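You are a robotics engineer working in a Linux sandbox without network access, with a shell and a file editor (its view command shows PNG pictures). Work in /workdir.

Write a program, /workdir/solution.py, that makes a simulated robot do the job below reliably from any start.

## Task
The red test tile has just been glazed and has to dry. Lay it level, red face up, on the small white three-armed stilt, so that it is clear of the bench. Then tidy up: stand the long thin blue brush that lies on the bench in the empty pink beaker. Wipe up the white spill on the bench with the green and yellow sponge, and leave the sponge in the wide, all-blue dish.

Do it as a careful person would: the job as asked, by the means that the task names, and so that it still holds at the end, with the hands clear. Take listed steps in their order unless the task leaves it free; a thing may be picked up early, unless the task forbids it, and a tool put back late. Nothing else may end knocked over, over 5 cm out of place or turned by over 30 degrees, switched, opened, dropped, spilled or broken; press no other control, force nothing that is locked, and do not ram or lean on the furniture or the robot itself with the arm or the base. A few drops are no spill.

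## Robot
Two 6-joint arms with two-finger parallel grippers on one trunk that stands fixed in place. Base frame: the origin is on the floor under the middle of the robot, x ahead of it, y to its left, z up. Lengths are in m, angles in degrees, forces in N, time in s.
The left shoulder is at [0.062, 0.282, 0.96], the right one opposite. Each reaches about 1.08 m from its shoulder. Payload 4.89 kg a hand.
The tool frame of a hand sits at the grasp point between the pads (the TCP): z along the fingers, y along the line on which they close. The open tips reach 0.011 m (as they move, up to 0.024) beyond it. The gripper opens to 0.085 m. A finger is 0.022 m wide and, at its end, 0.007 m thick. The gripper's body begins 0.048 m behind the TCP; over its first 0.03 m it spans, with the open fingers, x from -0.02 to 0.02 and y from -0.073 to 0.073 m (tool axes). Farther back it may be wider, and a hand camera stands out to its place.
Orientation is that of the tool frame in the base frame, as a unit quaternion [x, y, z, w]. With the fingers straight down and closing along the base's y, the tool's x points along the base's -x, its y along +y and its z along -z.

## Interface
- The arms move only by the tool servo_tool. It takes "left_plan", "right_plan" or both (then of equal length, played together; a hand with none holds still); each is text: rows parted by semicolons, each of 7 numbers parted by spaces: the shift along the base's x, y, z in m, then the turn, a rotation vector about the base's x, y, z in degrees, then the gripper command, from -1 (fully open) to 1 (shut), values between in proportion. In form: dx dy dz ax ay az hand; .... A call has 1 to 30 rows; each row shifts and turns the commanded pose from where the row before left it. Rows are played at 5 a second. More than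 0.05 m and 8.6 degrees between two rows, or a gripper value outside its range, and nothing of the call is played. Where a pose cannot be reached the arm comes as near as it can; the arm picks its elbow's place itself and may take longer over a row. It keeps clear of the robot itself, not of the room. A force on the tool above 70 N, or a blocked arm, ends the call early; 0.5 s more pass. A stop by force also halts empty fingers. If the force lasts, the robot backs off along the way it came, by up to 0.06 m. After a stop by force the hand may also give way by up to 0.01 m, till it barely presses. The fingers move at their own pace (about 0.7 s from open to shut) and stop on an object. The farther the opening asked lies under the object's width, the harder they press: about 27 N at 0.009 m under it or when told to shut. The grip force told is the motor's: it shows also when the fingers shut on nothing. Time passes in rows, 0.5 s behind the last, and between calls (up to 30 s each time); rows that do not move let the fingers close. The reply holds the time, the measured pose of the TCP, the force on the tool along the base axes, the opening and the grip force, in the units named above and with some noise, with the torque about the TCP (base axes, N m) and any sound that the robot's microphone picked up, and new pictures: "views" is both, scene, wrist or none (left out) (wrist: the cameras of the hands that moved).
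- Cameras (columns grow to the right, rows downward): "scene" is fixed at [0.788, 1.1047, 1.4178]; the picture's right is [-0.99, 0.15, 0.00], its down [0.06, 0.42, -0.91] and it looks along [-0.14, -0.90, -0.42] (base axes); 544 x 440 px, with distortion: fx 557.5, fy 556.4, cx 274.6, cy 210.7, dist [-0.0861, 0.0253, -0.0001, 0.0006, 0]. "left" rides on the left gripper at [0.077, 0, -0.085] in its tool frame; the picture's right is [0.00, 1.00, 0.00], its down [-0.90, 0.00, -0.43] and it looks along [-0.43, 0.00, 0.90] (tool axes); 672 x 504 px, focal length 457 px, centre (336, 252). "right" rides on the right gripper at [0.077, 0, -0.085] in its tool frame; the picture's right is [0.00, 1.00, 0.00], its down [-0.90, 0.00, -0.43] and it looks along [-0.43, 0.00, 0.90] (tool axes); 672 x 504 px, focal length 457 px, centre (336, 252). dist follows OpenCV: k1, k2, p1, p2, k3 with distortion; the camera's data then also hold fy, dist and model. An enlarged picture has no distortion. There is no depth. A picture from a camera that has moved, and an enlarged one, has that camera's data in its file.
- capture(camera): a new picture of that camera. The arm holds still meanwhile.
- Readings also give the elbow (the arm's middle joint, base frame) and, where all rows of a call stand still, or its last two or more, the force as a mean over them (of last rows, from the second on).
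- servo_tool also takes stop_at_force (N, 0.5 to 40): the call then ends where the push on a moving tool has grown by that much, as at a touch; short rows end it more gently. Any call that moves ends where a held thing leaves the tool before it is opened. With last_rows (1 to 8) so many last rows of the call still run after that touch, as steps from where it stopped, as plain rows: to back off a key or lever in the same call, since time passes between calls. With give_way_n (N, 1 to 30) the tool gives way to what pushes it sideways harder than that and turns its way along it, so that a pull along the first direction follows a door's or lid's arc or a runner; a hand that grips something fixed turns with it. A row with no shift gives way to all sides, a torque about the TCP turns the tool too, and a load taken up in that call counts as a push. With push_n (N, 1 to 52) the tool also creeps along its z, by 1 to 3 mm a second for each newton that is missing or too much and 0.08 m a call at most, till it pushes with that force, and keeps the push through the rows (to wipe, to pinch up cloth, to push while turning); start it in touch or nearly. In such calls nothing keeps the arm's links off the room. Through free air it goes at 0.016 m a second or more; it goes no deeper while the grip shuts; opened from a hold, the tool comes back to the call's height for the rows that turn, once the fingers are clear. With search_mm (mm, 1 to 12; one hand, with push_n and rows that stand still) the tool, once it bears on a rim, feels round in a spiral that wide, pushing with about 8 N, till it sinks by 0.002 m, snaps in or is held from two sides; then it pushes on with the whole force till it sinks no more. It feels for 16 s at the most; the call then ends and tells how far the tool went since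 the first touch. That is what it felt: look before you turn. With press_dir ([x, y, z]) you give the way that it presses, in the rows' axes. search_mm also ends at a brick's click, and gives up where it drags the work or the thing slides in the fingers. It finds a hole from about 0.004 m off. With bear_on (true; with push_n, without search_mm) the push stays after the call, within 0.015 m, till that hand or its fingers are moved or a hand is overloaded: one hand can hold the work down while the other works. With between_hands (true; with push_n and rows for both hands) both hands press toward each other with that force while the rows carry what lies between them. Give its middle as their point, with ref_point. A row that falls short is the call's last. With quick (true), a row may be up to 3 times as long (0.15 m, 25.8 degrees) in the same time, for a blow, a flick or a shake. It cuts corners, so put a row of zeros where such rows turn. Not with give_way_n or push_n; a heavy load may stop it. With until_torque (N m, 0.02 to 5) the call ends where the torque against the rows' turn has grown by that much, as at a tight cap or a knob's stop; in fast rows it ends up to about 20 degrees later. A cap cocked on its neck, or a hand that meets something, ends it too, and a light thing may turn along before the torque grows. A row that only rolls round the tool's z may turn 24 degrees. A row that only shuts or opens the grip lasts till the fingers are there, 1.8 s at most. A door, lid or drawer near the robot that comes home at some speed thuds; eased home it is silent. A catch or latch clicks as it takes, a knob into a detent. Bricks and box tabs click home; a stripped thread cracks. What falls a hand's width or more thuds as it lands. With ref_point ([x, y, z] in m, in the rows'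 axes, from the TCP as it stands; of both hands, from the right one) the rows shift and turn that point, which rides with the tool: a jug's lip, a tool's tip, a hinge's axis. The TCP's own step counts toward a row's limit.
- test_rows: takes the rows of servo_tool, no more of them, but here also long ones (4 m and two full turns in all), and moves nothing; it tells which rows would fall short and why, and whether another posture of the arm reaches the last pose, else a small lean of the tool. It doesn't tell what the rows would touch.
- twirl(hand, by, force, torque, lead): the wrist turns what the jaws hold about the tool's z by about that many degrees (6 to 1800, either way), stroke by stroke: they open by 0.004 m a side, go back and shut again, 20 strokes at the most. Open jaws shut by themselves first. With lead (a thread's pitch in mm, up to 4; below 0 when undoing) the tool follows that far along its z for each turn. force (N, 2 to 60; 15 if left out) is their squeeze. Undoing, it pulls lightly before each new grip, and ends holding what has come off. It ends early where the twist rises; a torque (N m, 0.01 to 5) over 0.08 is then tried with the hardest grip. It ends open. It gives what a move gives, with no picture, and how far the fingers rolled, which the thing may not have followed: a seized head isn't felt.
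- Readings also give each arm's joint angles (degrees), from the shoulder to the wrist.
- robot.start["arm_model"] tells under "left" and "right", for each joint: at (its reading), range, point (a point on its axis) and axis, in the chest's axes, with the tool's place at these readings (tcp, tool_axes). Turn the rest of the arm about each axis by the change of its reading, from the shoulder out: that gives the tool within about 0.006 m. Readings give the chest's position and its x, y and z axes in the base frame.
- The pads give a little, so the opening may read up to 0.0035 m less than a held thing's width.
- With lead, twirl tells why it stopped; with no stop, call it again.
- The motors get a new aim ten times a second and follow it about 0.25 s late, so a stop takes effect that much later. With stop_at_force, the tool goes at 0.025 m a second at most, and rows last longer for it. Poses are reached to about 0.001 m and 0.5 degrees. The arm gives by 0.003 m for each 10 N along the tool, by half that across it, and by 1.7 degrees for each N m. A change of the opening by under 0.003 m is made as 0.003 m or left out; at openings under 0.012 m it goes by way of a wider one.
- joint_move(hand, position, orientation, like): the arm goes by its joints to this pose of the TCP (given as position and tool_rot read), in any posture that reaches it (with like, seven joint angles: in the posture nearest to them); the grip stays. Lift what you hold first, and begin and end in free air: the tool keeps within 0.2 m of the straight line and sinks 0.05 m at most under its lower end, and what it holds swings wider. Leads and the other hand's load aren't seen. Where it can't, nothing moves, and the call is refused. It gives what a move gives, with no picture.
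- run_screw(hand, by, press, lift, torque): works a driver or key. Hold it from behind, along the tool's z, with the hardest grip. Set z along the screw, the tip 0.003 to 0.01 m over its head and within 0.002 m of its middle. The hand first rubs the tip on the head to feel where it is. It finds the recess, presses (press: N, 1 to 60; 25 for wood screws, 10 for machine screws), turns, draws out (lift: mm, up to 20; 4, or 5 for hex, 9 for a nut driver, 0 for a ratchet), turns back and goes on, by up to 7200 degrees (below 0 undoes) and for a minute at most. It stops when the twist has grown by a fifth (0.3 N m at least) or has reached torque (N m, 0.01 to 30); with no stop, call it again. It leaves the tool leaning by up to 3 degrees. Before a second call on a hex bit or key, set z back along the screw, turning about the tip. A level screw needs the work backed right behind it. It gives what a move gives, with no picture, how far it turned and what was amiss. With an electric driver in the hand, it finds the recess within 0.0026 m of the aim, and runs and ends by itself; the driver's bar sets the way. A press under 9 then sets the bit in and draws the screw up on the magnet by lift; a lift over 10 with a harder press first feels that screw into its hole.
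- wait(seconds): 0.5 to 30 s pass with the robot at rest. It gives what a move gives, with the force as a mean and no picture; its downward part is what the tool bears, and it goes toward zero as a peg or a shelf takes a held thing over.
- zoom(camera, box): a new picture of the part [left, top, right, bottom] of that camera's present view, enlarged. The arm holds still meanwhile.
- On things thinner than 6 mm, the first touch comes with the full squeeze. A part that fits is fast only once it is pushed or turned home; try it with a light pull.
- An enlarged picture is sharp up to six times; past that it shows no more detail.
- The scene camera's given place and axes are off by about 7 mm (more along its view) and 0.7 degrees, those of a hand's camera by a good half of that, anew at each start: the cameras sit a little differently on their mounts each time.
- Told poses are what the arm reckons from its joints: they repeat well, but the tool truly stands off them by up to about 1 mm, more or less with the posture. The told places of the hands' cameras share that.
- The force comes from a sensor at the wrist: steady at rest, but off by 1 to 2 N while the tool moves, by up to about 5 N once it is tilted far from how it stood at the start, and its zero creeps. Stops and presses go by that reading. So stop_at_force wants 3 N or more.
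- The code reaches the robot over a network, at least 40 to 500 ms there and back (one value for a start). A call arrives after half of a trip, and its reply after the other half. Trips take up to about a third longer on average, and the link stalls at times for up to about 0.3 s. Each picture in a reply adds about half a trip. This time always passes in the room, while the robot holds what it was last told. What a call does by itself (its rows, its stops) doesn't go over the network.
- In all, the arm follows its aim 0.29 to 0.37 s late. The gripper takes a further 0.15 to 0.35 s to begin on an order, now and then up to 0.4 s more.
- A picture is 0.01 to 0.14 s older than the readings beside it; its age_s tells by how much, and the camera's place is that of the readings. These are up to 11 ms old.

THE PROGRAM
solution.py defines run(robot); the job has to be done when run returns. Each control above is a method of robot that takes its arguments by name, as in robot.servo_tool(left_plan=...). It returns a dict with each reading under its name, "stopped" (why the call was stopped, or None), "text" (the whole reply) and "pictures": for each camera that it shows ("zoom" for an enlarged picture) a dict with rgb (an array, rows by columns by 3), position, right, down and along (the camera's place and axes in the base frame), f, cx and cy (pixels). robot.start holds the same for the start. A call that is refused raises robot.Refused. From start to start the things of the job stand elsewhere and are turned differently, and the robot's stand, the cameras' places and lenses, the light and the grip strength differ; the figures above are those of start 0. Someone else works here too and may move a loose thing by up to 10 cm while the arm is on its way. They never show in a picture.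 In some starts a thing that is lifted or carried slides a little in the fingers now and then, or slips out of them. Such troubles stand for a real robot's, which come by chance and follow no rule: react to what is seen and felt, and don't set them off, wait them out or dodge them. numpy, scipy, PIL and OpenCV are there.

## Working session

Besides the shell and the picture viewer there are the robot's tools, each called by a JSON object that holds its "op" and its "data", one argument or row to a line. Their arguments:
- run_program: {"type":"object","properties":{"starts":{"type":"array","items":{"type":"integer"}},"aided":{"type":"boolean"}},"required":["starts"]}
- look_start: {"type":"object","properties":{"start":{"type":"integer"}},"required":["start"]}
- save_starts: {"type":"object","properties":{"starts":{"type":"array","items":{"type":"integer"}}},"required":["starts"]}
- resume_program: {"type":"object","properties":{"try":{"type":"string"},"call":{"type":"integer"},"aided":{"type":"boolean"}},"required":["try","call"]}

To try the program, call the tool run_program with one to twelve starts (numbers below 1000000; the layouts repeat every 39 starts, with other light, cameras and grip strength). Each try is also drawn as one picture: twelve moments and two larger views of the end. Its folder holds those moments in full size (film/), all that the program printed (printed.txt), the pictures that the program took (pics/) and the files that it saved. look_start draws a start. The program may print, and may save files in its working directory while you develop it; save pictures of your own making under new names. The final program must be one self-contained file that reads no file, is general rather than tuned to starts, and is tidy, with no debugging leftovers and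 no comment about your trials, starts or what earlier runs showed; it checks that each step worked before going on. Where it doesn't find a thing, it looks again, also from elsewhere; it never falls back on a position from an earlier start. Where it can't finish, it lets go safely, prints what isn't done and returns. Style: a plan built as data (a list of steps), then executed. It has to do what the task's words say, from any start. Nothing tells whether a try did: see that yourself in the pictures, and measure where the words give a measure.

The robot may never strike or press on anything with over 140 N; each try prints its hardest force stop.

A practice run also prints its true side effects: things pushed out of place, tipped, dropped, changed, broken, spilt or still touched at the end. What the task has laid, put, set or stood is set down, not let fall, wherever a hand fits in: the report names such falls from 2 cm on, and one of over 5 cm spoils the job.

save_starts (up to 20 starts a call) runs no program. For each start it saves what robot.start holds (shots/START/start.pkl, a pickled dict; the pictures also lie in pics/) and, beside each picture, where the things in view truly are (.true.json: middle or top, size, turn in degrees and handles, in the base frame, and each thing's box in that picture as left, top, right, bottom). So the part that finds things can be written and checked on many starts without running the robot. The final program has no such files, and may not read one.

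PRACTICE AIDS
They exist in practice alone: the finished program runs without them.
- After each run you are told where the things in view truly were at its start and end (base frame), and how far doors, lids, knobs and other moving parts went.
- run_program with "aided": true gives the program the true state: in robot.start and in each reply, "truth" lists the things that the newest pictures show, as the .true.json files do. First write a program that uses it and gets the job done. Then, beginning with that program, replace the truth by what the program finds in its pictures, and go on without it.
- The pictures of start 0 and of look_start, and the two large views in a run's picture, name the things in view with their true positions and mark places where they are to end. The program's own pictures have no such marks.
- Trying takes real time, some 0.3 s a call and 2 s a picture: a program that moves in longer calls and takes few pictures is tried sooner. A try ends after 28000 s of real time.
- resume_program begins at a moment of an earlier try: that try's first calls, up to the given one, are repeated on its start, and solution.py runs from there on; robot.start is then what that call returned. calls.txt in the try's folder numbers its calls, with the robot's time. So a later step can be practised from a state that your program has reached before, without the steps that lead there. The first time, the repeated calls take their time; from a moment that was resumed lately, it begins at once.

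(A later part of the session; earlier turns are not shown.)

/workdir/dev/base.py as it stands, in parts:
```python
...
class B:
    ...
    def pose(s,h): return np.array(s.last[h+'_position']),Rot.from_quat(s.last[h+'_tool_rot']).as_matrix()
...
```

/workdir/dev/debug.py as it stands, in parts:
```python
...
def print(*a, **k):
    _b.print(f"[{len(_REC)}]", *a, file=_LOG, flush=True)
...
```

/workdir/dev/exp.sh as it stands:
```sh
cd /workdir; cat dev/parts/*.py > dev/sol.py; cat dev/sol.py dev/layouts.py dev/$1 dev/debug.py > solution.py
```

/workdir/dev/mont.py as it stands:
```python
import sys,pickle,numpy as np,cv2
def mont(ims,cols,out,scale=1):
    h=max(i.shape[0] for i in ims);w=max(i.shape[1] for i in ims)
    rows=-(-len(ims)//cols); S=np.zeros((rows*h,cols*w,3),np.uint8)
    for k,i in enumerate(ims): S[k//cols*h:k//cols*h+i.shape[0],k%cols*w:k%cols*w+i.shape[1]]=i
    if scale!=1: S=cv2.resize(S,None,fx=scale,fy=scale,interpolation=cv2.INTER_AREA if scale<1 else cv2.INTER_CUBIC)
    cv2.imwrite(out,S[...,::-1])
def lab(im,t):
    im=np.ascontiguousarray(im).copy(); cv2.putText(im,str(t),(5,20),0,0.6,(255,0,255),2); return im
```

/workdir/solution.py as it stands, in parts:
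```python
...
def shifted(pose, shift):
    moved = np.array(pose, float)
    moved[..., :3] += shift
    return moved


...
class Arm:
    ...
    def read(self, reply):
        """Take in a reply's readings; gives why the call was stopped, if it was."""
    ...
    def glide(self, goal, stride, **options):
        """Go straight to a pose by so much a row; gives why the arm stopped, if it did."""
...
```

```bash
cd /workdir; cat dev/pics.py dev/thaul.py dev/debug.py; ls runs/036_start457/film runs/036_start457/pics | head -80; cat dev/layouts.py | head -30
```

```text
import sys,glob,cv2,numpy as np,json
from mont import *
d=glob.glob(f'/workdir/runs/*{sys.argv[1]}')[-1]; lo,hi=int(sys.argv[2]),int(sys.argv[3])
fs=[f for f in sorted(glob.glob(d+'/pics/*.png')) if lo<=int(f.split('/')[-1][:3])<=hi and 'zoom' not in f]
ims=[lab(cv2.resize(cv2.imread(f)[...,::-1],(672,504)),f.split('/')[-1][:-4]) for f in fs]
cols=int(sys.argv[4]) if sys.argv[4:] else 4
mont(ims,cols,'/workdir/view/rec.png',min(1,2/cols))
from sol import *
import pickle,glob,sys
for d in sys.argv[1:]:
    R=pickle.load(open(glob.glob('/workdir/runs/*'+d)[-1]+'/rec.pkl','rb')); print('==',d); n0=0
    for j,(n,k,r,i) in enumerate(R):
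        s=i['stack']
        if n=='servo_tool' and 'draw_out' in s and ('tug' in s or 'haul' in s):
            a='left' if 'left_plan' in k else 'right'
            p=pose_of(frame(Rotation.from_quat(r[a+'_tool_rot']).as_matrix(),r[a+'_position']))
            print(j,a[0],'tug' if 'tug' in s else 'haul',k[a+'_plan'].count(';')+1,*p[:3].round(3),*p[3:].round().astype(int),'F',*r[a+'_contact_force'],'w',r[a+'_grip_width'],r[a+'_finger_force'],(r['stopped'] or '')[11:50])


# ---- development wrapper
import pickle as _pickle, time as _time, traceback as _tb, builtins as _b
_LOG = open("log.txt", "w")
_REC = []
def print(*a, **k):
    _b.print(f"[{len(_REC)}]", *a, file=_LOG, flush=True)
class _Spy:
    def __init__(s, r): s.r, s.start, s.Refused = r, r.start, r.Refused
    def __getattr__(s, n):
        f = getattr(s.r, n)
        def g(**k):
            rep = f(**k)
            import sys
            fr, st = sys._getframe(1), []
            while fr and fr.f_code.co_name != 'run':
                st.append(fr.f_code.co_name); fr = fr.f_back
            w = _W[0] if _W else None
            info = dict(stack=st[::-1])
            if w and n == 'capture':
                a = w.left if k['camera'] == 'left' else w.right
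                info.update(frame=a.frame, err=a.mount_error, width=a.width, load=a.load and (a.load.name, a.load.frame.copy()), places=dict(w.world.places), anchor=w.world.anchor)
            rr = {kk: v for kk, v in rep.items() if kk not in ('text', 'pictures')}
            if n == 'capture':
                p = dict(rep['pictures'][k['camera']]); p['rgb'] = cv2.imencode('.png', p['rgb'])[1]; rr['picture'] = p
            if n == 'zoom':
                p = dict(rep['pictures']['zoom']); p['rgb'] = cv2.imencode('.jpg', p['rgb'])[1]; rr['zoomed'] = p
            if w: info['loads'] = [a.load and (a.load.name, a.load.frame.copy()) for a in w.arms]
            _REC.append((n, k, rr, info))
            if rep.get('stopped') and 'as was asked' not in rep['stopped']: print('STOPPED', rep['stopped'], st[::-1])
            if 'sound' in rep.get('text', ''): print('SOUND', [l for l in rep['text'].split('\n') if 'sound' in l])
            if rep.get('clock', 0) > 1300: raise RuntimeError('dev time limit')
            return rep
        return g
_W = []
_init = Worker.__init__
def _init2(self, robot): _init(self, robot); _W[:] = [self]
Worker.__init__ = _init2
def _trace(name):
    f = getattr(Worker, name)
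    def g(self, *a, **k):
        r = f(self, *a, **k)
        W = self.world
        print(name, [x for x in a if isinstance(x, str)][:1], r if isinstance(r, (bool, np.bool_)) else '', *([W.looks['sponge'][7:], (W.places['sponge'] - W.anchor).round(3).tolist()] if name == 'bring_closer' and 'sponge' in W.places else []))
        return r
    setattr(Worker, name, g)
for _n in ('bring_closer', 'tug', 'haul', 'push_over', 'pick'): _trace(_n)
_run = run
def run(robot):
    t = _time.time(); c = _time.process_time()
    try:
        _run(_Spy(robot))
    except Exception:
        print(_tb.format_exc()); _b.print(_tb.format_exc().splitlines()[-1])
    finally:
        print('calls', len(_REC), 'pics', sum(r[0] == 'capture' for r in _REC), 'real %.0f cpu %.0f' % (_time.time() - t, _time.process_time() - c), 'clock', [r[2].get('clock') for r in _REC if 'clock' in r[2]][-1:])
        _pickle.dump(_REC, open('rec.pkl', 'wb'))
runs/036_start457/film:
00_0s.png
01_24s.png
02_62s.png
03_94s.png
04_121s.png
05_173s.png
06_217s.png
07_308s.png
08_386s.png
09_479s.png
10_660s.png
11_697s.png

runs/036_start457/pics:
000_left.json
000_left.png
000_right.json
000_right.png
000_scene.json
000_scene.png
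005_left.json
005_left.png
010_right.json
010_right.png
014_right.json
014_right.png
017_right.json
017_right.png
020_right.json
020_right.png
024_right.json
024_right.png
028_right.json
028_right.png
032_right.json
032_right.png
036_right.json
036_right.png
040_right.json
040_right.png
045_left.json
045_left.png
049_left.json
049_left.png
050_zoom.json
050_zoom.png
054_left.json
054_left.png
060_right.json
060_right.png
066_right.json
066_right.png
080_right.json
080_right.png
094_right.json
094_right.png
097_right.json
097_right.png
101_right.json
101_right.png
106_right.json
106_right.png
117_zoom.json
117_zoom.png
120_zoom.json
120_zoom.png
122_zoom.json
122_zoom.png
124_zoom.json
124_zoom.png
126_zoom.json
126_zoom.png
130_right.json
130_right.png
131_zoom.json
131_zoom.png
133_zoom.json
133_zoom.png
135_zoom.json
LAYOUTS = {0: ([0.99, -0.08, 0.0], {'tile': [0.669, 0.079, -32.0], 'stilt': [0.8381, 0.0137, 128.0], 'brush': [0.853, 0.349, -7.0], 'beaker': [0.732, 0.555, -137.0], 'sponge': [0.947, 0.136, 142.2369], 'dish': [0.89, -0.378, -172.0], 'plaque': [0.714, 0.28, -80.0], 'spill': [0.78, -0.1, 0.0]}), 1: ([0.94, -0.13, 0.0], {'tile': [0.654, 0.121, 189.0], 'stilt': [0.6293, -0.0284, 3.0], 'brush': [0.802, 0.257, 137.0], 'beaker': [0.724, 0.517, -25.0], 'sponge': [0.907, -0.007, 120.8542], 'dish': [0.853, -0.442, 115.0], 'plaque': [0.683, 0.23, -80.0], 'spill': [0.73, -0.15, 0.0]}), 2: ([0.94, -0.18, 0.0], {'tile': [0.887, 0.057, -59.0], 'stilt': [0.8941, -0.07, 64.0], 'brush': [0.865, 0.2, -141.0], 'beaker': [0.683, 0.444, 134.0], 'sponge': [0.717, -0.026, -98.3103], 'dish': [0.863, -0.42, -90.0], 'spill': [0.73, -0.2, 0.0]}), 3: ([0.94, -0.18, 0.0], {'tile': [0.645, -0.042, 8.0], 'stilt': [0.8165, 0.0025, -77.0], 'brush': [0.755, 0.117, -81.0], 'beaker': [0.616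, 0.478, -90.0], 'sponge': [0.876, 0.155, -114.2858], 'dish': [0.845, -0.433, 43.0], 'plaque': [0.652, 0.18, -80.0], 'pan': [0.682, -0.38, -90.0], 'spill': [0.73, -0.2, 0.0]}), 4: ([0.99, -0.18, 0.0], {'tile': [0.749, -0.075, 217.0], 'stilt': [0.675, 0.0239, -26.0], 'brush': [0.887, 0.161, -162.0], 'beaker': [0.919, 0.459, -156.0], 'sponge': [0.903, -0.106, -169.0662], 'dish': [0.918, -0.302, 94.0], 'plaque': [0.749, 0.18, -80.0], 'spill': [0.78, -0.2, 0.0]}), 5: ([0.94, -0.13, 0.0], {'tile': [0.68, 0.113, 79.0], 'stilt': [0.5855, -0.022, 48.0], 'brush': [0.791, 0.334, -14.0], 'beaker': [0.654, 0.443, 113.0], 'sponge': [0.806, 0.184, -178.7127], 'dish': [0.86, -0.264, -90.0], 'plaque': [0.697, 0.23, -80.0], 'spill': [0.73, -0.15, 0.0]}), 6: ([0.94, -0.13, 0.0], {'tile': [0.646, -0.005, -18.0], 'stilt': [0.7694, 0.1557, -58.0], 'brush': [0.869, 0.083, 85.0], 'beaker': [0.77, 0.503, -98.0], 'sponge': [0.969, 0.009, -173.5892], 'dish': [0.887, -0.28, -164.0], 'plaque': [0.697, 0.23, -80.0], 'spill': [0.73, -0.15, 0.0]}), 7: ([0.99, -0.13, 0.0], {'tile': [0.825, -0.012, -18.0], 'stilt': [0.6204, 0.0348, 67.0], 'brush': [0.86, 0.189, -120.0], 'beaker': [0.918, 0.481, -67.0], 'sponge': [1.025, 0.009, -177.4552], 'dish': [0.849, -0.458, 11.0], 'pan': [0.779, -0.33, -90.0], 'spill': [0.78, -0.15, 0.0]}), 8: ([0.89, -0.13, 0.0], {'tile': [0.602, 0.046, 95.0], 'stilt': [0.8302, 0.1175, 55.0], 'brush': [0.802, 0.258, -54.0], 'beaker': [0.721, 0.419, -137.0], 'sponge': [0.833, 0.001, 174.8636], 'dish': [0.802, -0.442, -159.0], 'plaque': [0.623, 0.23, -80.0], 'spill': [0.68, -0.15, 0.0]}), 9: ([0.94, -0.18, 0.0], {'tile': [0.587, -0.109, 227.0], 'stilt': [0.636, 0.0183, 90.0], 'brush': [0.783, 0.13, 66.0], 'beaker': [0.726, 0.394, 89.0], 'sponge': [0.829, -0.097, -123.1579], 'dish':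 [0.85, -0.418, -150.0], 'plaque': [0.676, 0.18, -80.0], 'spill': [0.73, -0.2, 0.0]}), 10: ([0.89, -0.13, 0.0], {'tile': [0.588, 0.113, 1.0], 'stilt': [0.6574, 0.2941, -162.0], 'brush': [0.775, 0.265, -57.0], 'beaker': [0.544, 0.515, 60.0], 'sponge': [0.842, 0.111, 98.3103], 'dish': [0.791, -0.391, -129.0], 'plaque': [0.58, 0.256, -80.0], 'spill': [0.68, -0.15, 0.0]}), 11: ([0.99, -0.13, 0.0], {'tile': [0.749, 0.097, -7.0], 'stilt': [0.9168, 0.0856, -80.0], 'brush': [0.832, 0.192, 94.0], 'beaker': [0.672, 0.514, -61.0], 'sponge': [0.728, -0.014, 112.2759], 'dish': [0.994, -0.282, 166.0], 'plaque': [0.7, 0.23, -80.0], 'spill': [0.78, -0.15, 0.0]}), 12: ([0.99, -0.18, 0.0], {'tile': [0.785, -0.08, 83.0], 'stilt': [0.7076, -0.0113, 169.0], 'brush': [0.97, 0.139, -92.0], 'beaker': [0.809, 0.404, 95.0], 'sponge': [0.86, 0.078, -178.0908], 'dish': [0.878, -0.417, -71.0], 'spill': [0.78, -0.2, 0.0]}), 13: ([0.89, -0.13, 0.0], {'tile': [0.72, -0.049, 265.0], 'stilt': [0.5562, -0.0033, -44.0], 'brush': [0.673, 0.069, 178.0], 'beaker': [0.762, 0.247, 19.0], 'sponge': [0.909, 0.0, 174.2257], 'dish': [0.792, -0.37, -90.0], 'plaque': [0.632, 0.23, -80.0], 'spill': [0.68, -0.15, 0.0]}), 14: ([0.94, -0.08, 0.0], {'tile': [0.593, 0.235, 180.0], 'stilt': [0.6595, -0.0085, 103.0], 'brush': [0.78, 0.221, -57.0], 'beaker': [0.733, 0.478, -26.0], 'sponge': [0.982, 0.056, 130.0497], 'dish': [0.984, -0.232, -11.0], 'plaque': [0.665, 0.28, -80.0], 'pan': [0.695, -0.28, -90.0], 'spill': [0.73, -0.1, 0.0]}), 15: ([0.94, -0.08, 0.0], {'tile': [0.792, 0.125, -10.0], 'stilt': [0.5927, 0.0608, -173.0], 'brush': [0.831, 0.299, 86.0], 'beaker': [0.605, 0.46, -94.0], 'sponge': [0.695, 0.132, 99.6734], 'dish': [0.842, -0.364, 142.0], 'plaque': [0.663, 0.28, -80.0], 'spill': [0.73, -0.1, 0.0]}), 16: ([0.94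, -0.13, 0.0], {'tile': [0.663, -0.057, 48.0], 'stilt': [0.8639, 0.2747, 52.0], 'brush': [0.844, 0.138, -63.0], 'beaker': [0.798, 0.426, -1.0], 'sponge': [0.895, -0.034, -113.1142], 'dish': [0.846, -0.36, -151.0], 'spill': [0.73, -0.15, 0.0]}), 17: ([0.89, -0.13, 0.0], {'tile': [0.756, -0.033, 249.0], 'stilt': [0.6018, -0.0077, 136.0], 'brush': [0.834, 0.17, -99.0], 'beaker': [0.625, 0.427, 159.0], 'sponge': [0.68, 0.12, 144.5366], 'dish': [0.811, -0.462, -88.0], 'plaque': [0.647, 0.23, -80.0], 'pan': [0.677, -0.33, -90.0], 'spill': [0.68, -0.15, 0.0]}), 18: ([0.89, -0.08, 0.0], {'tile': [0.624, 0.006, 225.0], 'stilt': [0.5392, 0.1977, 30.0], 'brush': [0.764, 0.17, 123.0], 'beaker': [0.616, 0.498, 90.0], 'sponge': [0.93, 0.055, 110.8545], 'dish': [0.8, -0.34, -7.0], 'pan': [0.646, -0.28, -90.0], 'spill': [0.68, -0.1, 0.0]}), 19: ([0.94, -0.18, 0.0], {'tile': [0.844, -0.068, 47.0], 'stilt': [0.6284, 0.0688, -120.0], 'brush': [0.921, 0.219, -162.0], 'beaker': [0.694, 0.349, 19.0], 'sponge': [1.038, -0.044, 152.8649], 'dish': [0.98, -0.326, -176.0], 'plaque': [0.705, 0.18, -80.0], 'spill': [0.73, -0.2, 0.0]}), 20: ([0.94, -0.13, 0.0], {'tile': [0.682, 0.029, 100.0], 'stilt': [0.6264, 0.2938, 10.0], 'brush': [0.796, 0.144, -3.0], 'beaker': [0.735, 0.417, -167.0], 'sponge': [0.882, 0.03, 97.679], 'dish': [0.835, -0.308, -2.0], 'plaque': [0.68, 0.23, -80.0], 'spill': [0.73, -0.15, 0.0]}), 21: ([0.94, -0.13, 0.0], {'tile': [0.702, 0.088, 190.0], 'stilt': [0.6134, 0.172, 163.0], 'brush': [0.872, 0.307, 10.0], 'beaker': [0.773, 0.408, 101.0], 'sponge': [0.939, -0.013, -160.56], 'dish': [0.851, -0.37, -90.0], 'spill': [0.73, -0.15, 0.0]}), 22: ([0.89, -0.08, 0.0], {'tile': [0.54, 0.165, 237.0], 'stilt': [0.6439, 0.039, -116.0], 'brush': [0.809, 0.256, -94.0], 'beaker': [0.666, 0.555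, 167.0], 'sponge': [0.842, 0.087, -112.2759], 'dish': [0.828, -0.237, -14.0], 'spill': [0.68, -0.1, 0.0]}), 23: ([0.89, -0.13, 0.0], {'tile': [0.562, 0.156, 27.0], 'stilt': [0.5534, -0.02, 9.0], 'brush': [0.724, 0.163, 175.0], 'beaker': [0.685, 0.43, -169.0], 'sponge': [0.905, -0.005, -174.2257], 'dish': [0.752, -0.46, 174.0], 'plaque': [0.616, 0.23, -80.0], 'pan': [0.646, -0.33, -90.0], 'spill': [0.68, -0.15, 0.0]}), 24: ([0.89, -0.13, 0.0], {'tile': [0.773, 0.111, 130.0], 'stilt': [0.5654, 0.0629, -144.0], 'brush': [0.699, 0.085, 90.0], 'beaker': [0.68, 0.401, -29.0], 'sponge': [0.819, -0.018, -116.5651], 'dish': [0.767, -0.461, 5.0], 'spill': [0.68, -0.15, 0.0]}), 25: ([0.99, -0.13, 0.0], {'tile': [0.733, 0.036, 80.0], 'stilt': [0.6442, 0.3431, -65.0], 'brush': [0.877, 0.188, -86.0], 'beaker': [0.83, 0.454, 172.0], 'sponge': [1.007, 0.011, 99.6734], 'dish': [0.895, -0.383, -79.0], 'spill': [0.78, -0.15, 0.0]}), 26: ([0.99, -0.13, 0.0], {'tile': [0.648, -0.055, 41.0], 'stilt': [0.8904, 0.2262, -67.0], 'brush': [0.82, 0.009, 49.0], 'beaker': [0.917, 0.469, -165.0], 'sponge': [1.0, 0.017, 165.8089], 'dish': [0.854, -0.454, 8.0], 'spill': [0.78, -0.15, 0.0]}), 27: ([0.94, -0.08, 0.0], {'tile': [0.659, 0.106, 156.0], 'stilt': [0.8127, 0.3012, -178.0], 'brush': [0.916, 0.269, 75.0], 'beaker': [0.727, 0.402, 58.0], 'sponge': [1.027, 0.073, -131.8452], 'dish': [0.834, -0.326, -89.0], 'plaque': [0.689, 0.28, -80.0], 'pan': [0.719, -0.28, -90.0], 'spill': [0.73, -0.1, 0.0]}), 28: ([0.69, -0.18, 0.0], {'tile': [0.415, -0.012, -69.0], 'stilt': [0.3425, 0.0645, 77.0], 'brush': [0.548, 0.124, 69.0], 'beaker': [0.452, 0.448, 86.0], 'sponge': [0.852, -0.023, -149.1458], 'dish': [0.62, -0.34, 5.0], 'plaque': [0.45, 0.18, -80.0], 'pan': [0.48, -0.38, -90.0], 'spill': [0.48, -0.2, 0.0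]}), 29: ([0.99, -0.13, 0.0], {'tile': [0.699, 0.149, 29.0], 'stilt': [0.6303, 0.0059, 130.0], 'brush': [0.88, 0.203, 112.0], 'beaker': [0.826, 0.433, 136.0], 'sponge': [0.924, -0.011, 172.9542], 'dish': [0.87, -0.37, -90.0], 'plaque': [0.71, 0.23, -80.0], 'spill': [0.78, -0.15, 0.0]}), 30: ([0.99, -0.13, 0.0], {'tile': [0.644, 0.111, -35.0], 'stilt': [0.7538, -0.0341, -61.0], 'brush': [0.892, 0.176, -128.0], 'beaker': [0.857, 0.454, -169.0], 'sponge': [0.846, -0.028, 97.0458], 'dish': [0.974, -0.284, 111.0], 'pan': [0.772, -0.33, -90.0], 'spill': [0.78, -0.15, 0.0]}), 31: ([0.89, -0.18, 0.0], {'tile': [0.683, -0.082, 223.0], 'stilt': [0.533, 0.0446, 53.0], 'brush': [0.751, 0.256, 116.0], 'beaker': [0.556, 0.449, -124.0], 'sponge': [0.827, -0.085, -122.2756], 'dish': [0.794, -0.476, -99.0], 'plaque': [0.612, 0.18, -80.0], 'spill': [0.68, -0.2, 0.0]}), 32: ([0.94, -0.18, 0.0], {'tile': [0.68, -0.003, 116.0], 'stilt': [0.7221, 0.1676, 139.0], 'brush': [0.829, 0.198, -53.0], 'beaker': [0.657, 0.389, 99.0], 'sponge': [0.899, 0.01, 91.2873], 'dish': [0.814, -0.48, -89.0], 'plaque': [0.63, 0.206, -80.0], 'pan': [0.66, -0.354, -90.0], 'spill': [0.73, -0.2, 0.0]}), 33: ([0.94, -0.18, 0.0], {'tile': [0.654, -0.073, 109.0], 'stilt': [0.8362, 0.2632, -129.0], 'brush': [0.638, 0.049, 178.0], 'beaker': [0.754, 0.452, 156.0], 'sponge': [0.899, -0.044, -126.8699], 'dish': [0.838, -0.456, -73.0], 'plaque': [0.657, 0.18, -80.0], 'spill': [0.73, -0.2, 0.0]}), 34: ([0.94, -0.08, 0.0], {'tile': [0.727, 0.097, 90.0], 'stilt': [0.597, 0.1886, 107.0], 'brush': [0.839, 0.273, 29.0], 'beaker': [0.685, 0.446, 165.0], 'sponge': [0.791, -0.021, -93.8141], 'dish': [0.848, -0.346, -94.0], 'spill': [0.73, -0.1, 0.0]}), 35: ([0.94, -0.13, 0.0], {'tile': [0.683, 0.038, 141.0], 'stilt': [0.5701, 0.1773,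 91.0], 'brush': [0.873, 0.029, -25.0], 'beaker': [0.765, 0.478, 25.0], 'sponge': [0.901, 0.158, 170.4333], 'dish': [0.787, -0.425, 5.0], 'pan': [0.66, -0.313, -90.0], 'spill': [0.73, -0.15, 0.0]}), 36: ([0.94, -0.18, 0.0], {'tile': [0.691, -0.077, 137.0], 'stilt': [0.782, 0.0454, -127.0], 'brush': [0.851, -0.075, 79.0], 'beaker': [0.666, 0.36, 131.0], 'sponge': [0.883, 0.099, -93.8141], 'dish': [0.844, -0.412, 61.0], 'plaque': [0.668, 0.18, -80.0], 'pan': [0.698, -0.38, -90.0], 'spill': [0.73, -0.2, 0.0]}), 37: ([0.94, -0.13, 0.0], {'tile': [0.765, 0.159, -23.0], 'stilt': [0.6959, 0.0603, 89.0], 'brush': [0.856, 0.001, -78.0], 'beaker': [0.669, 0.331, 33.0], 'sponge': [1.031, 0.015, -156.2974], 'dish': [0.754, -0.456, -81.0], 'plaque': [0.664, 0.23, -80.0], 'pan': [0.694, -0.33, -90.0], 'spill': [0.73, -0.15, 0.0]}), 38: ([0.94, -0.13, 0.0], {'tile': [0.588, 0.078, 232.0], 'stilt': [0.7528, 0.1975, -125.0], 'brush': [0.867, 0.34, -124.0], 'beaker': [0.736, 0.325, -24.0], 'sponge': [0.973, 0.008, 100.9338], 'dish': [0.85, -0.455, 180.0], 'spill': [0.73, -0.15, 0.0]})}
def known(robot):
    T={t['name']:t for t in robot.start['truth']}
    NN={'tile':'glaze test tile','brush':'underglaze brush','beaker':'bisque beaker','sponge':'sponge','dish':'stoneware dish'}
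    i=min(LAYOUTS,key=lambda i:sum(apart(LAYOUTS[i][1][n],T[m]['centre']) for n,m in NN.items() if m in T and n in LAYOUTS[i][1]))
    w=Worker(robot); w.world.anchor=np.array(LAYOUTS[i][0]); w.world.places={k:np.array(v) for k,v in LAYOUTS[i][1].items()}
    w.world.looks={n:n for n in w.world.places}; print('layout',i)
    return i,w
```

```bash
cd /workdir/dev; ls ../runs/036_start457/pics | grep png | tail -n +30 | head -30 | tr '\n' ' '; python pics.py 036_start457 128 185 3; python thaul.py 031_start418 031_start417; ls ../runs | grep -E "start(28|67|106|145|184|223|262|301|340|379|418|457)$"
```

```text
130_right.png 131_zoom.png 133_zoom.png 135_zoom.png 140_zoom.png 144_zoom.png 153_left.png 158_right.png 162_right.png 167_right.png 173_left.png 192_left.png 195_left.png 198_left.png 203_left.png 209_right.png 215_right.png 219_right.png 226_right.png 230_right.png 232_right.png 239_right.png 243_right.png 245_right.png 252_right.png 256_right.png 258_right.png 264_right.png 269_right.png 271_right.png == 031_start418
130 l tug 3 0.82 -0.036 0.915 8 38 -6 F -3.6 3.1 8.2 w 0.0187 14.4 
131 l haul 3 0.82 -0.037 0.916 8 38 -6 F -3.4 4.0 9.8 w 0.0115 35.5 
132 l haul 1 0.82 -0.037 0.916 8 38 -6 F -3.3 4.2 9.7 w 0.0115 35.9 
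133 l haul 30 0.703 -0.036 0.907 7 37 -6 F 1.3 -0.3 1.0 w 0.0 30.5 row 30 (left hand): the held thing left
134 l haul 30 0.584 -0.036 0.906 8 38 -6 F 0.4 0.4 -0.1 w 0.0 30.5 
135 l haul 11 0.54 -0.037 0.909 8 37 -6 F 0.3 0.2 -0.8 w 0.0 31.2 
136 l haul 30 0.566 -0.034 0.927 8 -30 0 F -1.0 0.3 0.0 w 0.0 30.7 
137 l haul 3 0.567 -0.035 0.927 8 -30 0 F -0.4 0.2 0.0 w 0.0199 0.1 
== 031_start417
206 l tug 3 0.997 0.057 0.916 26 23 -18 F -2.3 1.8 4.6 w 0.0184 14.6 
207 l haul 3 0.997 0.058 0.917 26 23 -18 F -2.7 2.5 4.7 w 0.0124 29.6 
208 l haul 3 0.997 0.057 0.915 26 23 -18 F -4.2 1.7 7.9 w 0.0128 29.9 
209 l haul 30 0.882 0.06 0.907 26 23 -18 F 15.3 4.6 1.7 w 0.0032 2.9 
210 l haul 30 0.816 0.055 0.906 26 22 -18 F -0.3 -0.8 2.1 w 0.0 18.2 row 16 (left hand): the held thing left
211 l haul 30 0.695 0.055 0.91 26 22 -18 F -0.2 0.1 0.7 w 0.0 25.9 
212 l haul 5 0.676 0.056 0.909 26 23 -18 F 0.4 0.0 0.6 w 0.0 25.7 
213 l haul 29 0.7 0.059 0.93 26 -30 0 F -0.4 1.6 -0.9 w 0.0 25.5 
214 l haul 3 0.7 0.059 0.93 26 -30 0 F -0.3 1.6 -0.9 w 0.0201 0.3 
004_start28
006_start28
007_start28
011_start28
012_start28
015_start223
017_start223
018_start262
021_start106
021_start145
021_start184
021_start223
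021_start28
021_start67
022_start106
022_start145
022_start184
022_start223
022_start28
022_start67
023_start106
023_start145
023_start184
023_start223
023_start28
023_start67
024_start106
024_start145
024_start28
025_start106
025_start145
025_start184
025_start223
025_start28
025_start67
026_start106
026_start145
026_start28
026_start67
028_start340
028_start379
031_start418
032_start418
033_start418
034_start418
036_start457
```

View /workdir/view/rec.png

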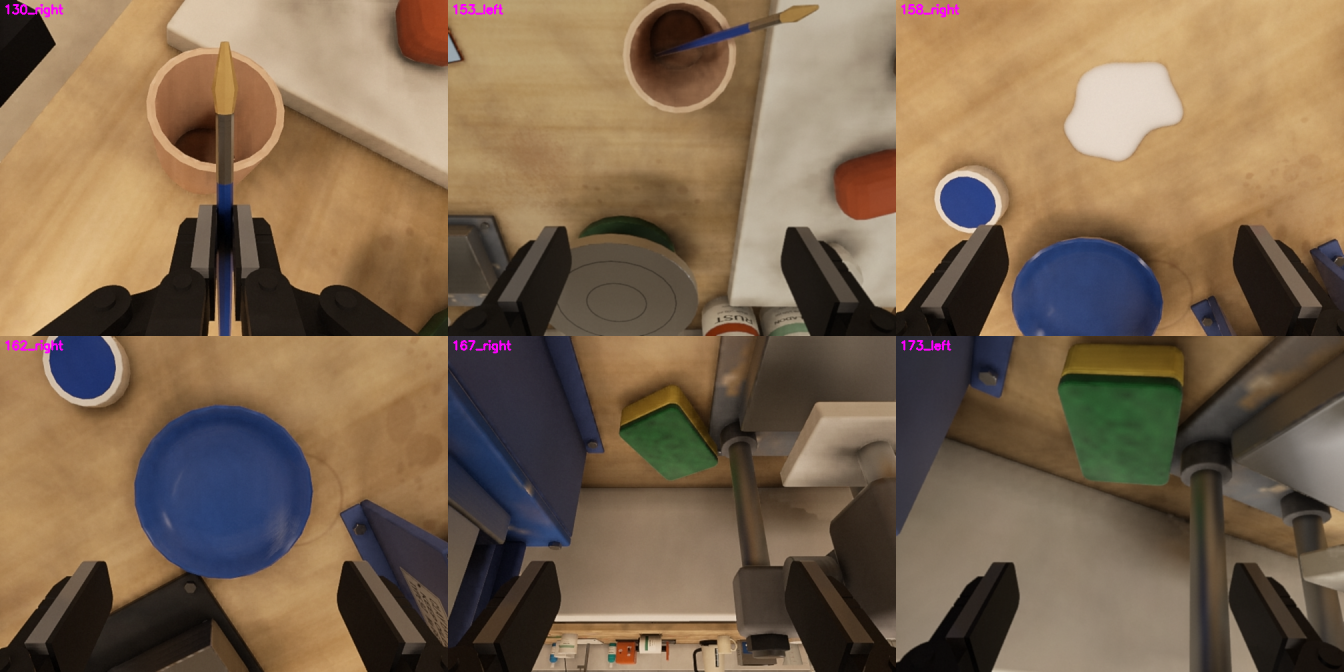

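```bash
cd /workdir/dev; python pics.py 036_start457 170 216 3; cat ../runs/036_start457/pics/173_left.json | head -30 | tr '\n' ' '; sed -n 1,219p parts/10_geom.py
```

```text
{"position": [0.7114, -0.0822, 1.0326], "right": [-0.4594, 0.8817, -0.107], "down": [0.358, 0.2941, 0.8862], "along": [0.8128, 0.3689, -0.4508], "f": 457.3, "cx": 336.0, "cy": 252.0, "age_s": 0.031}# ---------------------------------------------------------------- geometry

def turn(axis, degrees):
    """Rotation matrices about a base axis (0, 1 or 2)."""
    angle = np.radians(np.asarray(degrees, float))
    i, j = (axis + 1) % 3, (axis + 2) % 3
    matrix = np.zeros(angle.shape + (3, 3))
    matrix[..., axis, axis] = 1
    matrix[..., i, i] = matrix[..., j, j] = np.cos(angle)
    matrix[..., j, i] = np.sin(angle)
    matrix[..., i, j] = -np.sin(angle)
    return matrix


def frame(axes=np.eye(3), origin=np.zeros(3)):
    """4 x 4 frames from their axes (as columns) and origins."""
    origin = np.asarray(origin, float)
    frames = np.zeros(np.broadcast_shapes(axes.shape[:-2], origin.shape[:-1]) + (4, 4))
    frames[..., :3, :3], frames[..., :3, 3], frames[..., 3, 3] = axes, origin, 1
    return frames


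def hand_frame(pose):
    """The tool frame at a pose. All angles zero: fingers down, camera on the robot's side.

    A positive pitch swings the fingers away from the camera's side; roll leans them about
    the level line that yaw points along.
    """
    pose = np.asarray(pose, float)
    return frame(turn(2, pose[..., 3]) @ turn(0, pose[..., 5]) @ turn(1, 180 - pose[..., 4]), pose[..., :3])


def pose_of(frames):
    angles = (np.arctan2(-frames[..., 0, 1], frames[..., 1, 1]),
              np.arctan2(-frames[..., 2, 0], -frames[..., 2, 2]),
              np.arcsin(np.clip(frames[..., 2, 1], -1, 1)))
    return np.concatenate([frames[..., :3, 3], np.degrees(np.stack(angles, -1))], -1)


def bench_frame(place, height=0.0):
    """The frame of a thing at a place: on its underside, with x along its length."""
    place = np.asarray(place, float)
    return frame(turn(2, place[..., 2]), place * (1, 1, 0) + (BENCH + height) * UP)


def place_of(frames):
    yaw = np.degrees(np.arctan2(frames[..., 1, 0], frames[..., 0, 0]))
    return np.stack([frames[..., 0, 3], frames[..., 1, 3], yaw], -1)


def located(frames, points):
    """Points given in a frame (or in each of many), seen from outside it."""
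    return points @ np.swapaxes(frames[..., :3, :3], -1, -2) + frames[..., None, :3, 3]


def shifted(pose, shift):
    moved = np.array(pose, float)
    moved[..., :3] += shift
    return moved


def backed(pose, distance):
    """A pose drawn back along the fingers."""
    return shifted(pose, -distance * hand_frame(pose)[..., :3, 2])


def wrap(degrees, period=360):
    return (degrees + period / 2) % period - period / 2


def grid(*values):
    """All combinations of the given values, one to a row."""
    return np.stack(np.meshgrid(*values, indexing="ij"), -1).reshape(-1, len(values)).astype(float)


def line(start, end, count):
    return np.linspace(np.asarray(start, float), np.asarray(end, float), count)


def dot(a, b):
    return np.sum(a * b, -1)


def apart(a, b):
    return np.linalg.norm(np.asarray(a)[..., :2] - np.asarray(b)[..., :2], axis=-1)


def around(place, reach):
    """The area (x0, x1, y0, y1) within reach of a place."""
    return np.repeat(place[:2], 2) + reach * np.array([-1, 1, -1, 1])


def climb(score, start, step, rounds=6):
    """Pattern search for the best score near start; score takes many rows at once."""
    best, step = np.array(start, float), np.array(step, float)
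    moves = grid(*[(0, -1, 1) if size else (0,) for size in step])
    for _ in range(rounds):
        for _ in range(8):
            scores = score(best + moves * step)
            pick = int(np.argmax(scores))
            best = best + moves[pick] * step
            if pick == 0:
                break
        step = step / 2
    return best, float(scores[pick])


# ---------------------------------------------------------------- the shape of hands and arms

def tip_reach(opening):
    """How far the fingertips reach beyond the TCP."""
    return float(np.interp(opening, (0.022, 0.035, 0.046, 0.0595, 0.072, 0.085),
                           (0.0242, 0.023, 0.0215, 0.019, 0.0153, 0.011)))


def tip_corners(opening):
    half = opening / 2
    return grid((-0.011, 0.011), (-half - 0.007, -half, half, half + 0.007), (tip_reach(opening),))


def tip_height(pose, opening):
    """How high above the bench the lowest corner of the fingertips is."""
    return located(hand_frame(pose), tip_corners(opening))[..., 2].min(-1) - BENCH


def pad_points(opening):
    """Points over a finger's pad, brought to the middle plane of the hand."""
    return grid(np.linspace(-0.011, 0.011, 12), (0,), tip_reach(opening) - np.linspace(0, 0.035, 36))


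def balls(start, end, radius, count):
    return np.column_stack([line(start, end, count), np.full(count, radius)])


def finger_balls(opening):
    """Balls (x, y, z, radius) that fill the two fingers, in the tool frame."""
    half, tip, share = opening / 2, tip_reach(opening), opening / OPEN
    elbow = (half + 0.020, tip - 0.048)
    knuckle = (0.051 + 0.011 * share ** 0.5, -0.060 - 0.026 * share)
    parts = []
    for side in (-1, 1):
        for x in (-0.006, 0.006):
            parts.append(balls((x, side * (half + 0.004), tip - 0.005),
                               (x, side * (half + 0.006), tip - 0.033), 0.0055, 4))
            parts.append(balls((x, side * elbow[0], elbow[1]),
                               (x, side * knuckle[0], knuckle[1]), 0.013, 4))
        parts.append(balls((0, side * (half + 0.006), tip - 0.052), (0, side * 0.02, -0.075), 0.018, 3))
    return np.vstack(parts)


BODY_BALLS = np.vstack([
    balls((0, -0.012, -0.072), (0, 0.012, -0.072), 0.024, 2),
    balls((0, 0, -0.120), (0, 0, -0.272), 0.041, 7),
    balls((0.079, 0, -0.100), (0.079, 0, -0.100), 0.021, 1),
    balls((0.045, 0, -0.118), (0.062, 0, -0.110), 0.012, 2),
    balls((-0.044, -0.01, -0.094), (-0.044, 0.01, -0.094), 0.018, 2),
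])

LOAD_BALLS = {
    "tile": grid(np.linspace(-0.029, 0.029, 6), np.linspace(-0.019, 0.019, 4), (0.0045,), (0.007,)),
    "sponge": grid(np.linspace(-0.032, 0.032, 4), (-0.016, 0, 0.016), (0.016,), (0.017,)),
    "brush": balls((-0.096, 0, BRUSH_RADIUS), (0.096, 0, BRUSH_RADIUS), 0.004, 17),
}


def moved_balls(frames, parts):
    centres = located(frames, parts[:, :3])
    return np.concatenate([centres, np.broadcast_to(parts[:, 3:], centres.shape[:-1] + (1,))], -1)


class Linkage:
    """The kinematics of one arm (side 1 is left, -1 right), elbow up."""
    UPPER, FORE, SIDESTEP, WRIST, HAND = 0.425, 0.392, 0.134, 0.100, 0.242

    def __init__(self, side):
        self.side, self.base = side, np.array([0.06, 0.42 * side, 0.96])

    def swing(self, frames):
        """The arm's heading, and how far ahead of and above the shoulder the wrist is."""
        x, y, z = np.moveaxis(frames[..., :3, 3] - self.HAND * frames[..., :3, 2] - self.base, -1, 0)
        ahead = np.sqrt(np.maximum(x * x + y * y - self.SIDESTEP ** 2, 1e-6))
        return np.degrees(np.arctan2(y, x) + self.side * np.arctan2(self.SIDESTEP, ahead)), ahead, z

    def poses(self, frames):
        """Poses of tool frames, with the yaw counted so that the last joint is in its range."""
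        poses, heading = pose_of(frames), self.swing(frames)[0]
        poses[..., 3] = heading + wrap(poses[..., 3] - heading)
        return poses

    def posture(self, poses):
        """For each pose: the degrees left to the nearest joint limit, and balls along the links."""
        frames = hand_frame(poses)
        tool_x, tool_z = frames[:, :3, 0], frames[:, :3, 2]
        heading, ahead, height = self.swing(frames)
        out, across, _ = np.moveaxis(turn(2, heading), -1, 0)
        tilt = np.arctan2(-dot(tool_z, out), -tool_z[:, 2])
        wrist_axis = np.cos(tilt)[:, None] * out - np.sin(tilt)[:, None] * UP
        ahead, height = ahead - self.WRIST * np.cos(tilt), height + self.WRIST * np.sin(tilt)
        cosine = (ahead ** 2 + height ** 2 - self.UPPER ** 2 - self.FORE ** 2) / (2 * self.UPPER * self.FORE)
        bend = np.arccos(np.clip(cosine, -1, 1))
        rise = np.arctan2(height, ahead) + np.arctan2(self.FORE * np.sin(bend), self.UPPER + self.FORE * np.cos(bend))
        twist = np.degrees(np.arctan2(dot(tool_x, np.cross(tool_z, wrist_axis)), -dot(tool_x, wrist_axis)))
        twist = poses[:, 3] - heading + wrap(twist - poses[:, 3] + heading)
        nod = 90 + np.degrees(bend - rise - tilt)
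        slack = np.min([np.degrees(bend) - 12, 145 - np.degrees(bend), 168 - np.abs(twist), nod + 45, 200 - nod,
                        65 - np.degrees(np.abs(np.arcsin(dot(tool_z, across)))), 80 - np.abs(heading),
                        138 - np.degrees(rise)], 0)
        elbow = self.base + self.UPPER * (np.cos(rise)[:, None] * out + np.sin(rise)[:, None] * UP)
        wrist = self.base + ahead[:, None] * out + height[:, None] * UP
        inward = -self.side * across
        corner = wrist + self.SIDESTEP * inward
        links = [(elbow - 0.02 * inward, elbow + 0.15 * inward, 0.062, 3), (elbow, wrist, 0.048, 9),
                 (wrist, wrist, 0.07, 1), (wrist - 0.03 * inward, corner, 0.048, 5),
                 (corner - 0.03 * wrist_axis, corner + self.WRIST * wrist_axis, 0.043, 4)]
        parts = [np.dstack([np.linspace(start, end, count, axis=1), np.full((len(poses), count), radius)])
                 for start, end, radius, count in links]
        return slack, np.concatenate(parts + [moved_balls(frames, BODY_BALLS)], 1)
```

View /workdir/view/rec.png

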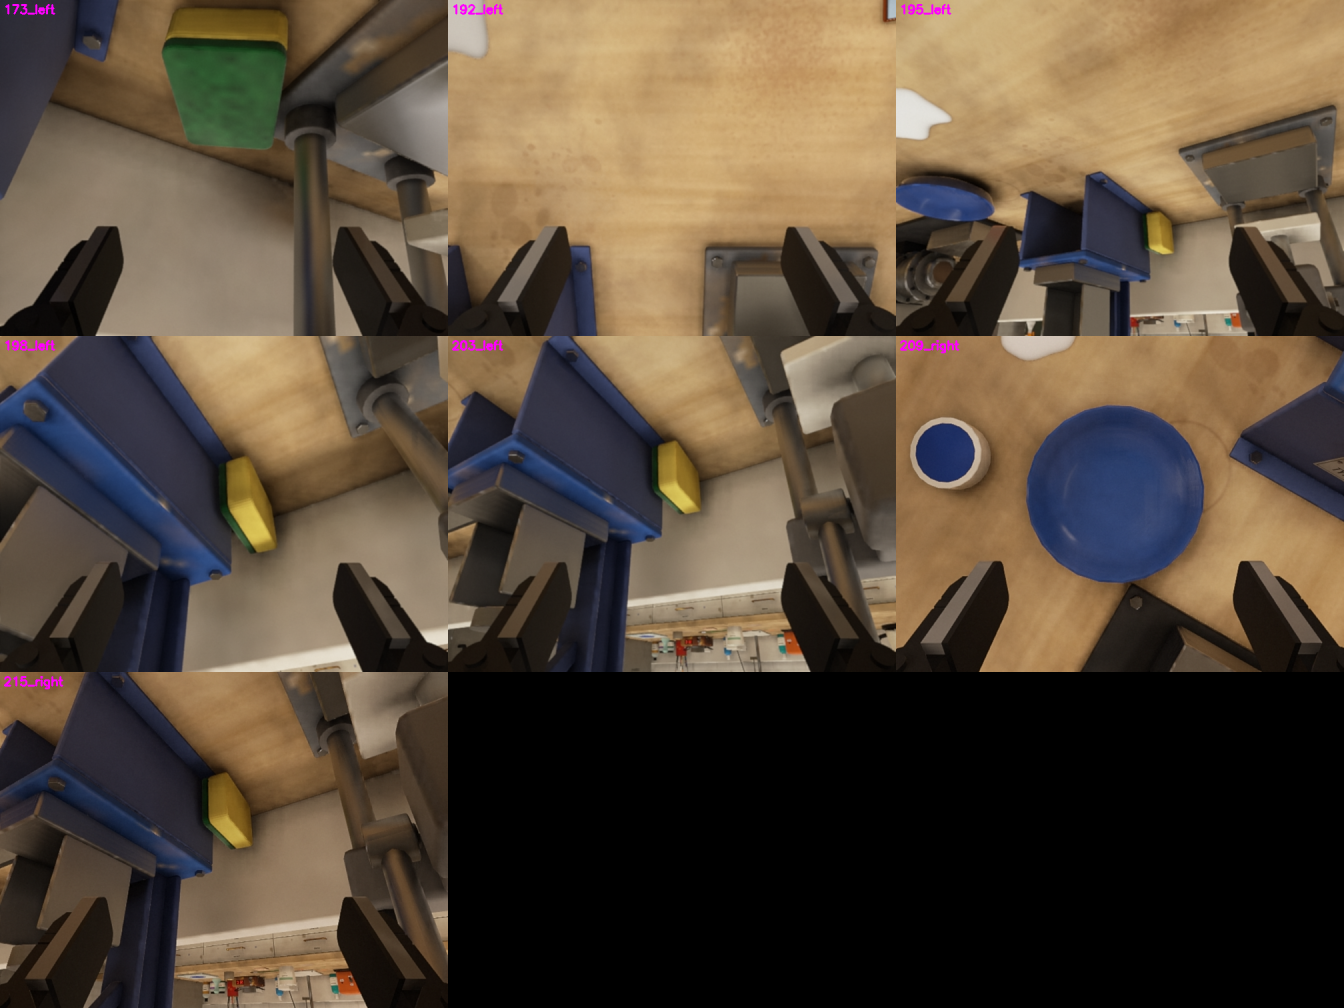

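```bash
cd /workdir; cp solution.py dev/sol_fallback.py; cat > dev/exp_l.py <<'EOF'
def run(robot):
    arm=Arm(robot,'left'); arm.opening=0
    def say(t,st=None):
        r=robot.wait(seconds=.5); arm.read(r); f=np.array(r['left_contact_force'])
        _b.print(t,arm.pose[:3].round(3).tolist(),arm.pose[3:].round().tolist(),round(arm.width*1000,1),round(arm.squeeze),f.round().astype(int).tolist(),(st or '')[-30:])
        robot.capture(camera='left')
    say('start'); p=arm.pose
    for k in range(1,12):
        st=arm.glide(shifted(p,(-.016*k,0,0)),.004); say(k,st)
EOF
sh dev/exp.sh exp_l.py
```

```text
(no output)
```

{"op": "resume_program", "data": {
  "try": "036_start457",
  "call": 146
}}

```text
start 457: the program ran to its end; ended at 339 s after 35 calls; force stops 0; side effects: clay sponge was laid on the spill, not wiped over it; picture: runs/037_start457/film.png
truly, at the start (base frame, m): glaze test tile middle [0.415, -0.012, 0.884], turned -159.0 degrees; kiln stilt middle [0.344, 0.071, 0.884], turned 77.0 degrees; underglaze brush middle [0.548, 0.124, 0.884], turned 69.0 degrees; bisque beaker middle [0.452, 0.448, 0.932], turned 86.0 degrees; sponge middle [0.852, -0.023, 0.896]; stoneware dish middle [0.62, -0.34, 0.895], turned 4.0 degrees; tile press lever middle [0.743, 0.058, 1.233], turned to -0.0 degrees (shut 0.0, open 70.0); clay extruder lever middle [0.751, -0.222, 1.328], turned to -0.0 degrees (shut 0.0, open 70.0); tile press ram middle [0.765, 0.1, 1.009], slid to -0.0 (shut 0.0, open 0.06); powdered enamel plaque middle [0.45, 0.18, 0.882], turned -80.0 degrees; clay extruder ram middle [0.76, -0.18, 1.156], slid to -0.0 (shut 0.0, open 0.075); banding wheel top middle [0.77, 0.37, 0.96], turned to -0.0 degrees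 (shut 0.0, open 360.0); underglaze pan middle [0.48, -0.38, 0.89], turned -90.0 degrees; banding wheel middle [0.77, 0.37, 0.915], turned -90.0 degrees
truly, at the end (base frame, m): glaze test tile middle [0.342, 0.065, 0.892], turned 180.0 degrees; underglaze brush middle [0.44, 0.47, 0.973], turned 121.0 degrees; bisque beaker middle [0.452, 0.448, 0.932], turned 86.0 degrees; sponge middle [0.85, -0.024, 0.896]; stoneware dish middle [0.62, -0.34, 0.895], turned 4.0 degrees; tile press ram middle [0.765, 0.1, 1.009], slid to -0.0 (shut 0.0, open 0.06); powdered enamel plaque middle [0.45, 0.18, 0.882], turned -80.0 degrees; clay extruder ram middle [0.76, -0.18, 1.156], slid to -0.0 (shut 0.0, open 0.075); tile press lever middle [0.743, 0.058, 1.233], turned to -0.0 degrees (shut 0.0, open 70.0); clay slug middle [0.38, -0.55, 0.902], turned -90.0 degrees; clay bench stamps drawer middle [0.506, -0.321, 0.76], slid to 0.0 (shut 0.0, open 0.317); underglaze pan middle [0.48, -0.38, 0.89], turned -90.0 degrees; clay scrap middle [0.45, -0.65, 0.907], turned -90.0 degrees; banding wheel middle [0.77, 0.37, 0.915], turned -90.0 degrees; banding wheel top middle [0.77, 0.37, 0.96], turned to -0.0 degrees (shut 0.0, open 360.0)
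truly, parts that move: tile press lever turns from 0 (shut) to 70 (open) degrees: -0 at the start, -0 to -0 on the way, -0 at the end; clay extruder lever turns from 0 (shut) to 70 (open) degrees: -0 at the start, -0 to -0 on the way, -0 at the end; tile press ram slides from 0 (shut) to 60 (open) mm: -0 at the start, -0 to -0 on the way, -0 at the end; clay extruder ram slides from 0 (shut) to 75 (open) mm: -0 at the start, -0 to -0 on the way, -0 at the end; banding wheel top turns from 0 (shut) to 360 (open) degrees: -0 at the start, -0 to -0 on the way, -0 at the end; pug mill lid turns from 0 (shut) to 100 (open) degrees: -0 at the start, -0 to -0 on the way, -0 at the end; clay bench stamps drawer slides from 0 (shut) to 317 (open) mm: 0 at the start, 0 to 0 on the way, 0 at the end
start [0.828, -0.032, 0.914] [-14.0, 38.0, 12.0] 21.6 20 [-2, 2, 9] 
1 [0.816, -0.031, 0.913] [-14.0, 38.0, 12.0] 21.6 20 [8, 5, 8] 
2 [0.795, -0.034, 0.916] [-14.0, 38.0, 12.0] 9.6 20 [6, 2, 11] 
3 [0.782, -0.031, 0.914] [-14.0, 38.0, 12.0] 9.6 21 [12, 4, 11] 
4 [0.762, -0.034, 0.91] [-14.0, 37.0, 12.0] 3.6 10 [6, 1, 5] 
5 [0.745, -0.033, 0.911] [-15.0, 37.0, 12.0] 0.0 17 [0, 0, 0] d pose is now the measured one
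6 [0.732, -0.033, 0.914] [-14.0, 37.0, 12.0] 0.0 17 [1, 0, 0] 
7 [0.716, -0.032, 0.914] [-14.0, 38.0, 12.0] 0.0 17 [1, -1, 0] 
8 [0.7, -0.033, 0.913] [-14.0, 38.0, 12.0] 0.0 17 [1, 0, 0] 
9 [0.684, -0.032, 0.914] [-14.0, 37.0, 12.0] 0.0 17 [0, 0, 1] 
10 [0.668, -0.032, 0.913] [-14.0, 38.0, 12.0] 0.0 17 [1, 0, 0] 
11 [0.652, -0.033, 0.914] [-14.0, 37.0, 12.0] 0.0 17 [0, 0, 0]
```

```bash
cd /workdir/dev; ls ../runs/037_start457/pics | grep png | tr '\n' ' '; sed -n 140,160p ../runs/037_start457/calls.txt | tr '\n' ';'; cat rec.py | head -20
```

```text
182_left.png 185_left.png 188_left.png 192_left.png 195_left.png 198_left.png 201_left.png 205_left.png 208_left.png 211_left.png 214_left.png 218_left.png 140 273.4 s wait;141 273.8 s capture;142 279.2 s servo_tool;143 282.9 s servo_tool;144 287.3 s servo_tool;145 289.0 s servo_tool;146 290.5 s servo_tool;147 291.9 s wait;148 292.4 s capture;149 294.7 s servo_tool;150 296.1 s wait;151 296.6 s capture;152 299.6 s servo_tool;153 301.1 s wait;154 301.5 s capture;155 303.7 s servo_tool;156 305.1 s wait;157 305.6 s capture;158 307.9 s servo_tool;159 309.4 s wait;160 309.8 s capture;import pickle,sys,cv2,numpy as np,glob
from mont import *
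def rec(run):
    d=glob.glob(f'/workdir/runs/*{run}')[-1] if not run.startswith('/') else run
    R=pickle.load(open(d+'/rec.pkl','rb'))
    for n,k,r,i in R:
        if 'picture' in r: r['picture']['rgb']=cv2.imdecode(r['picture']['rgb'],1)
    return R
if __name__=='__main__':
    R=rec(sys.argv[1]); lo,hi=(int(sys.argv[2]),int(sys.argv[3])) if len(sys.argv)>3 else (0,9999)
    ims=[lab(r['picture']['rgb'],f"{j} {k['camera'][0]} {'/'.join(s[:7] for s in i['stack'][:-2])}") for j,(n,k,r,i) in enumerate(R) if 'picture' in r and lo<=j<=hi]
    cols=int(sys.argv[4]) if len(sys.argv)>4 else 4
    mont(ims,cols,'/workdir/view/rec.png',min(1,2/cols))
```

```bash
cd /workdir/dev; python pics.py 037_start457 180 199 3
```

```text
(no output)
```

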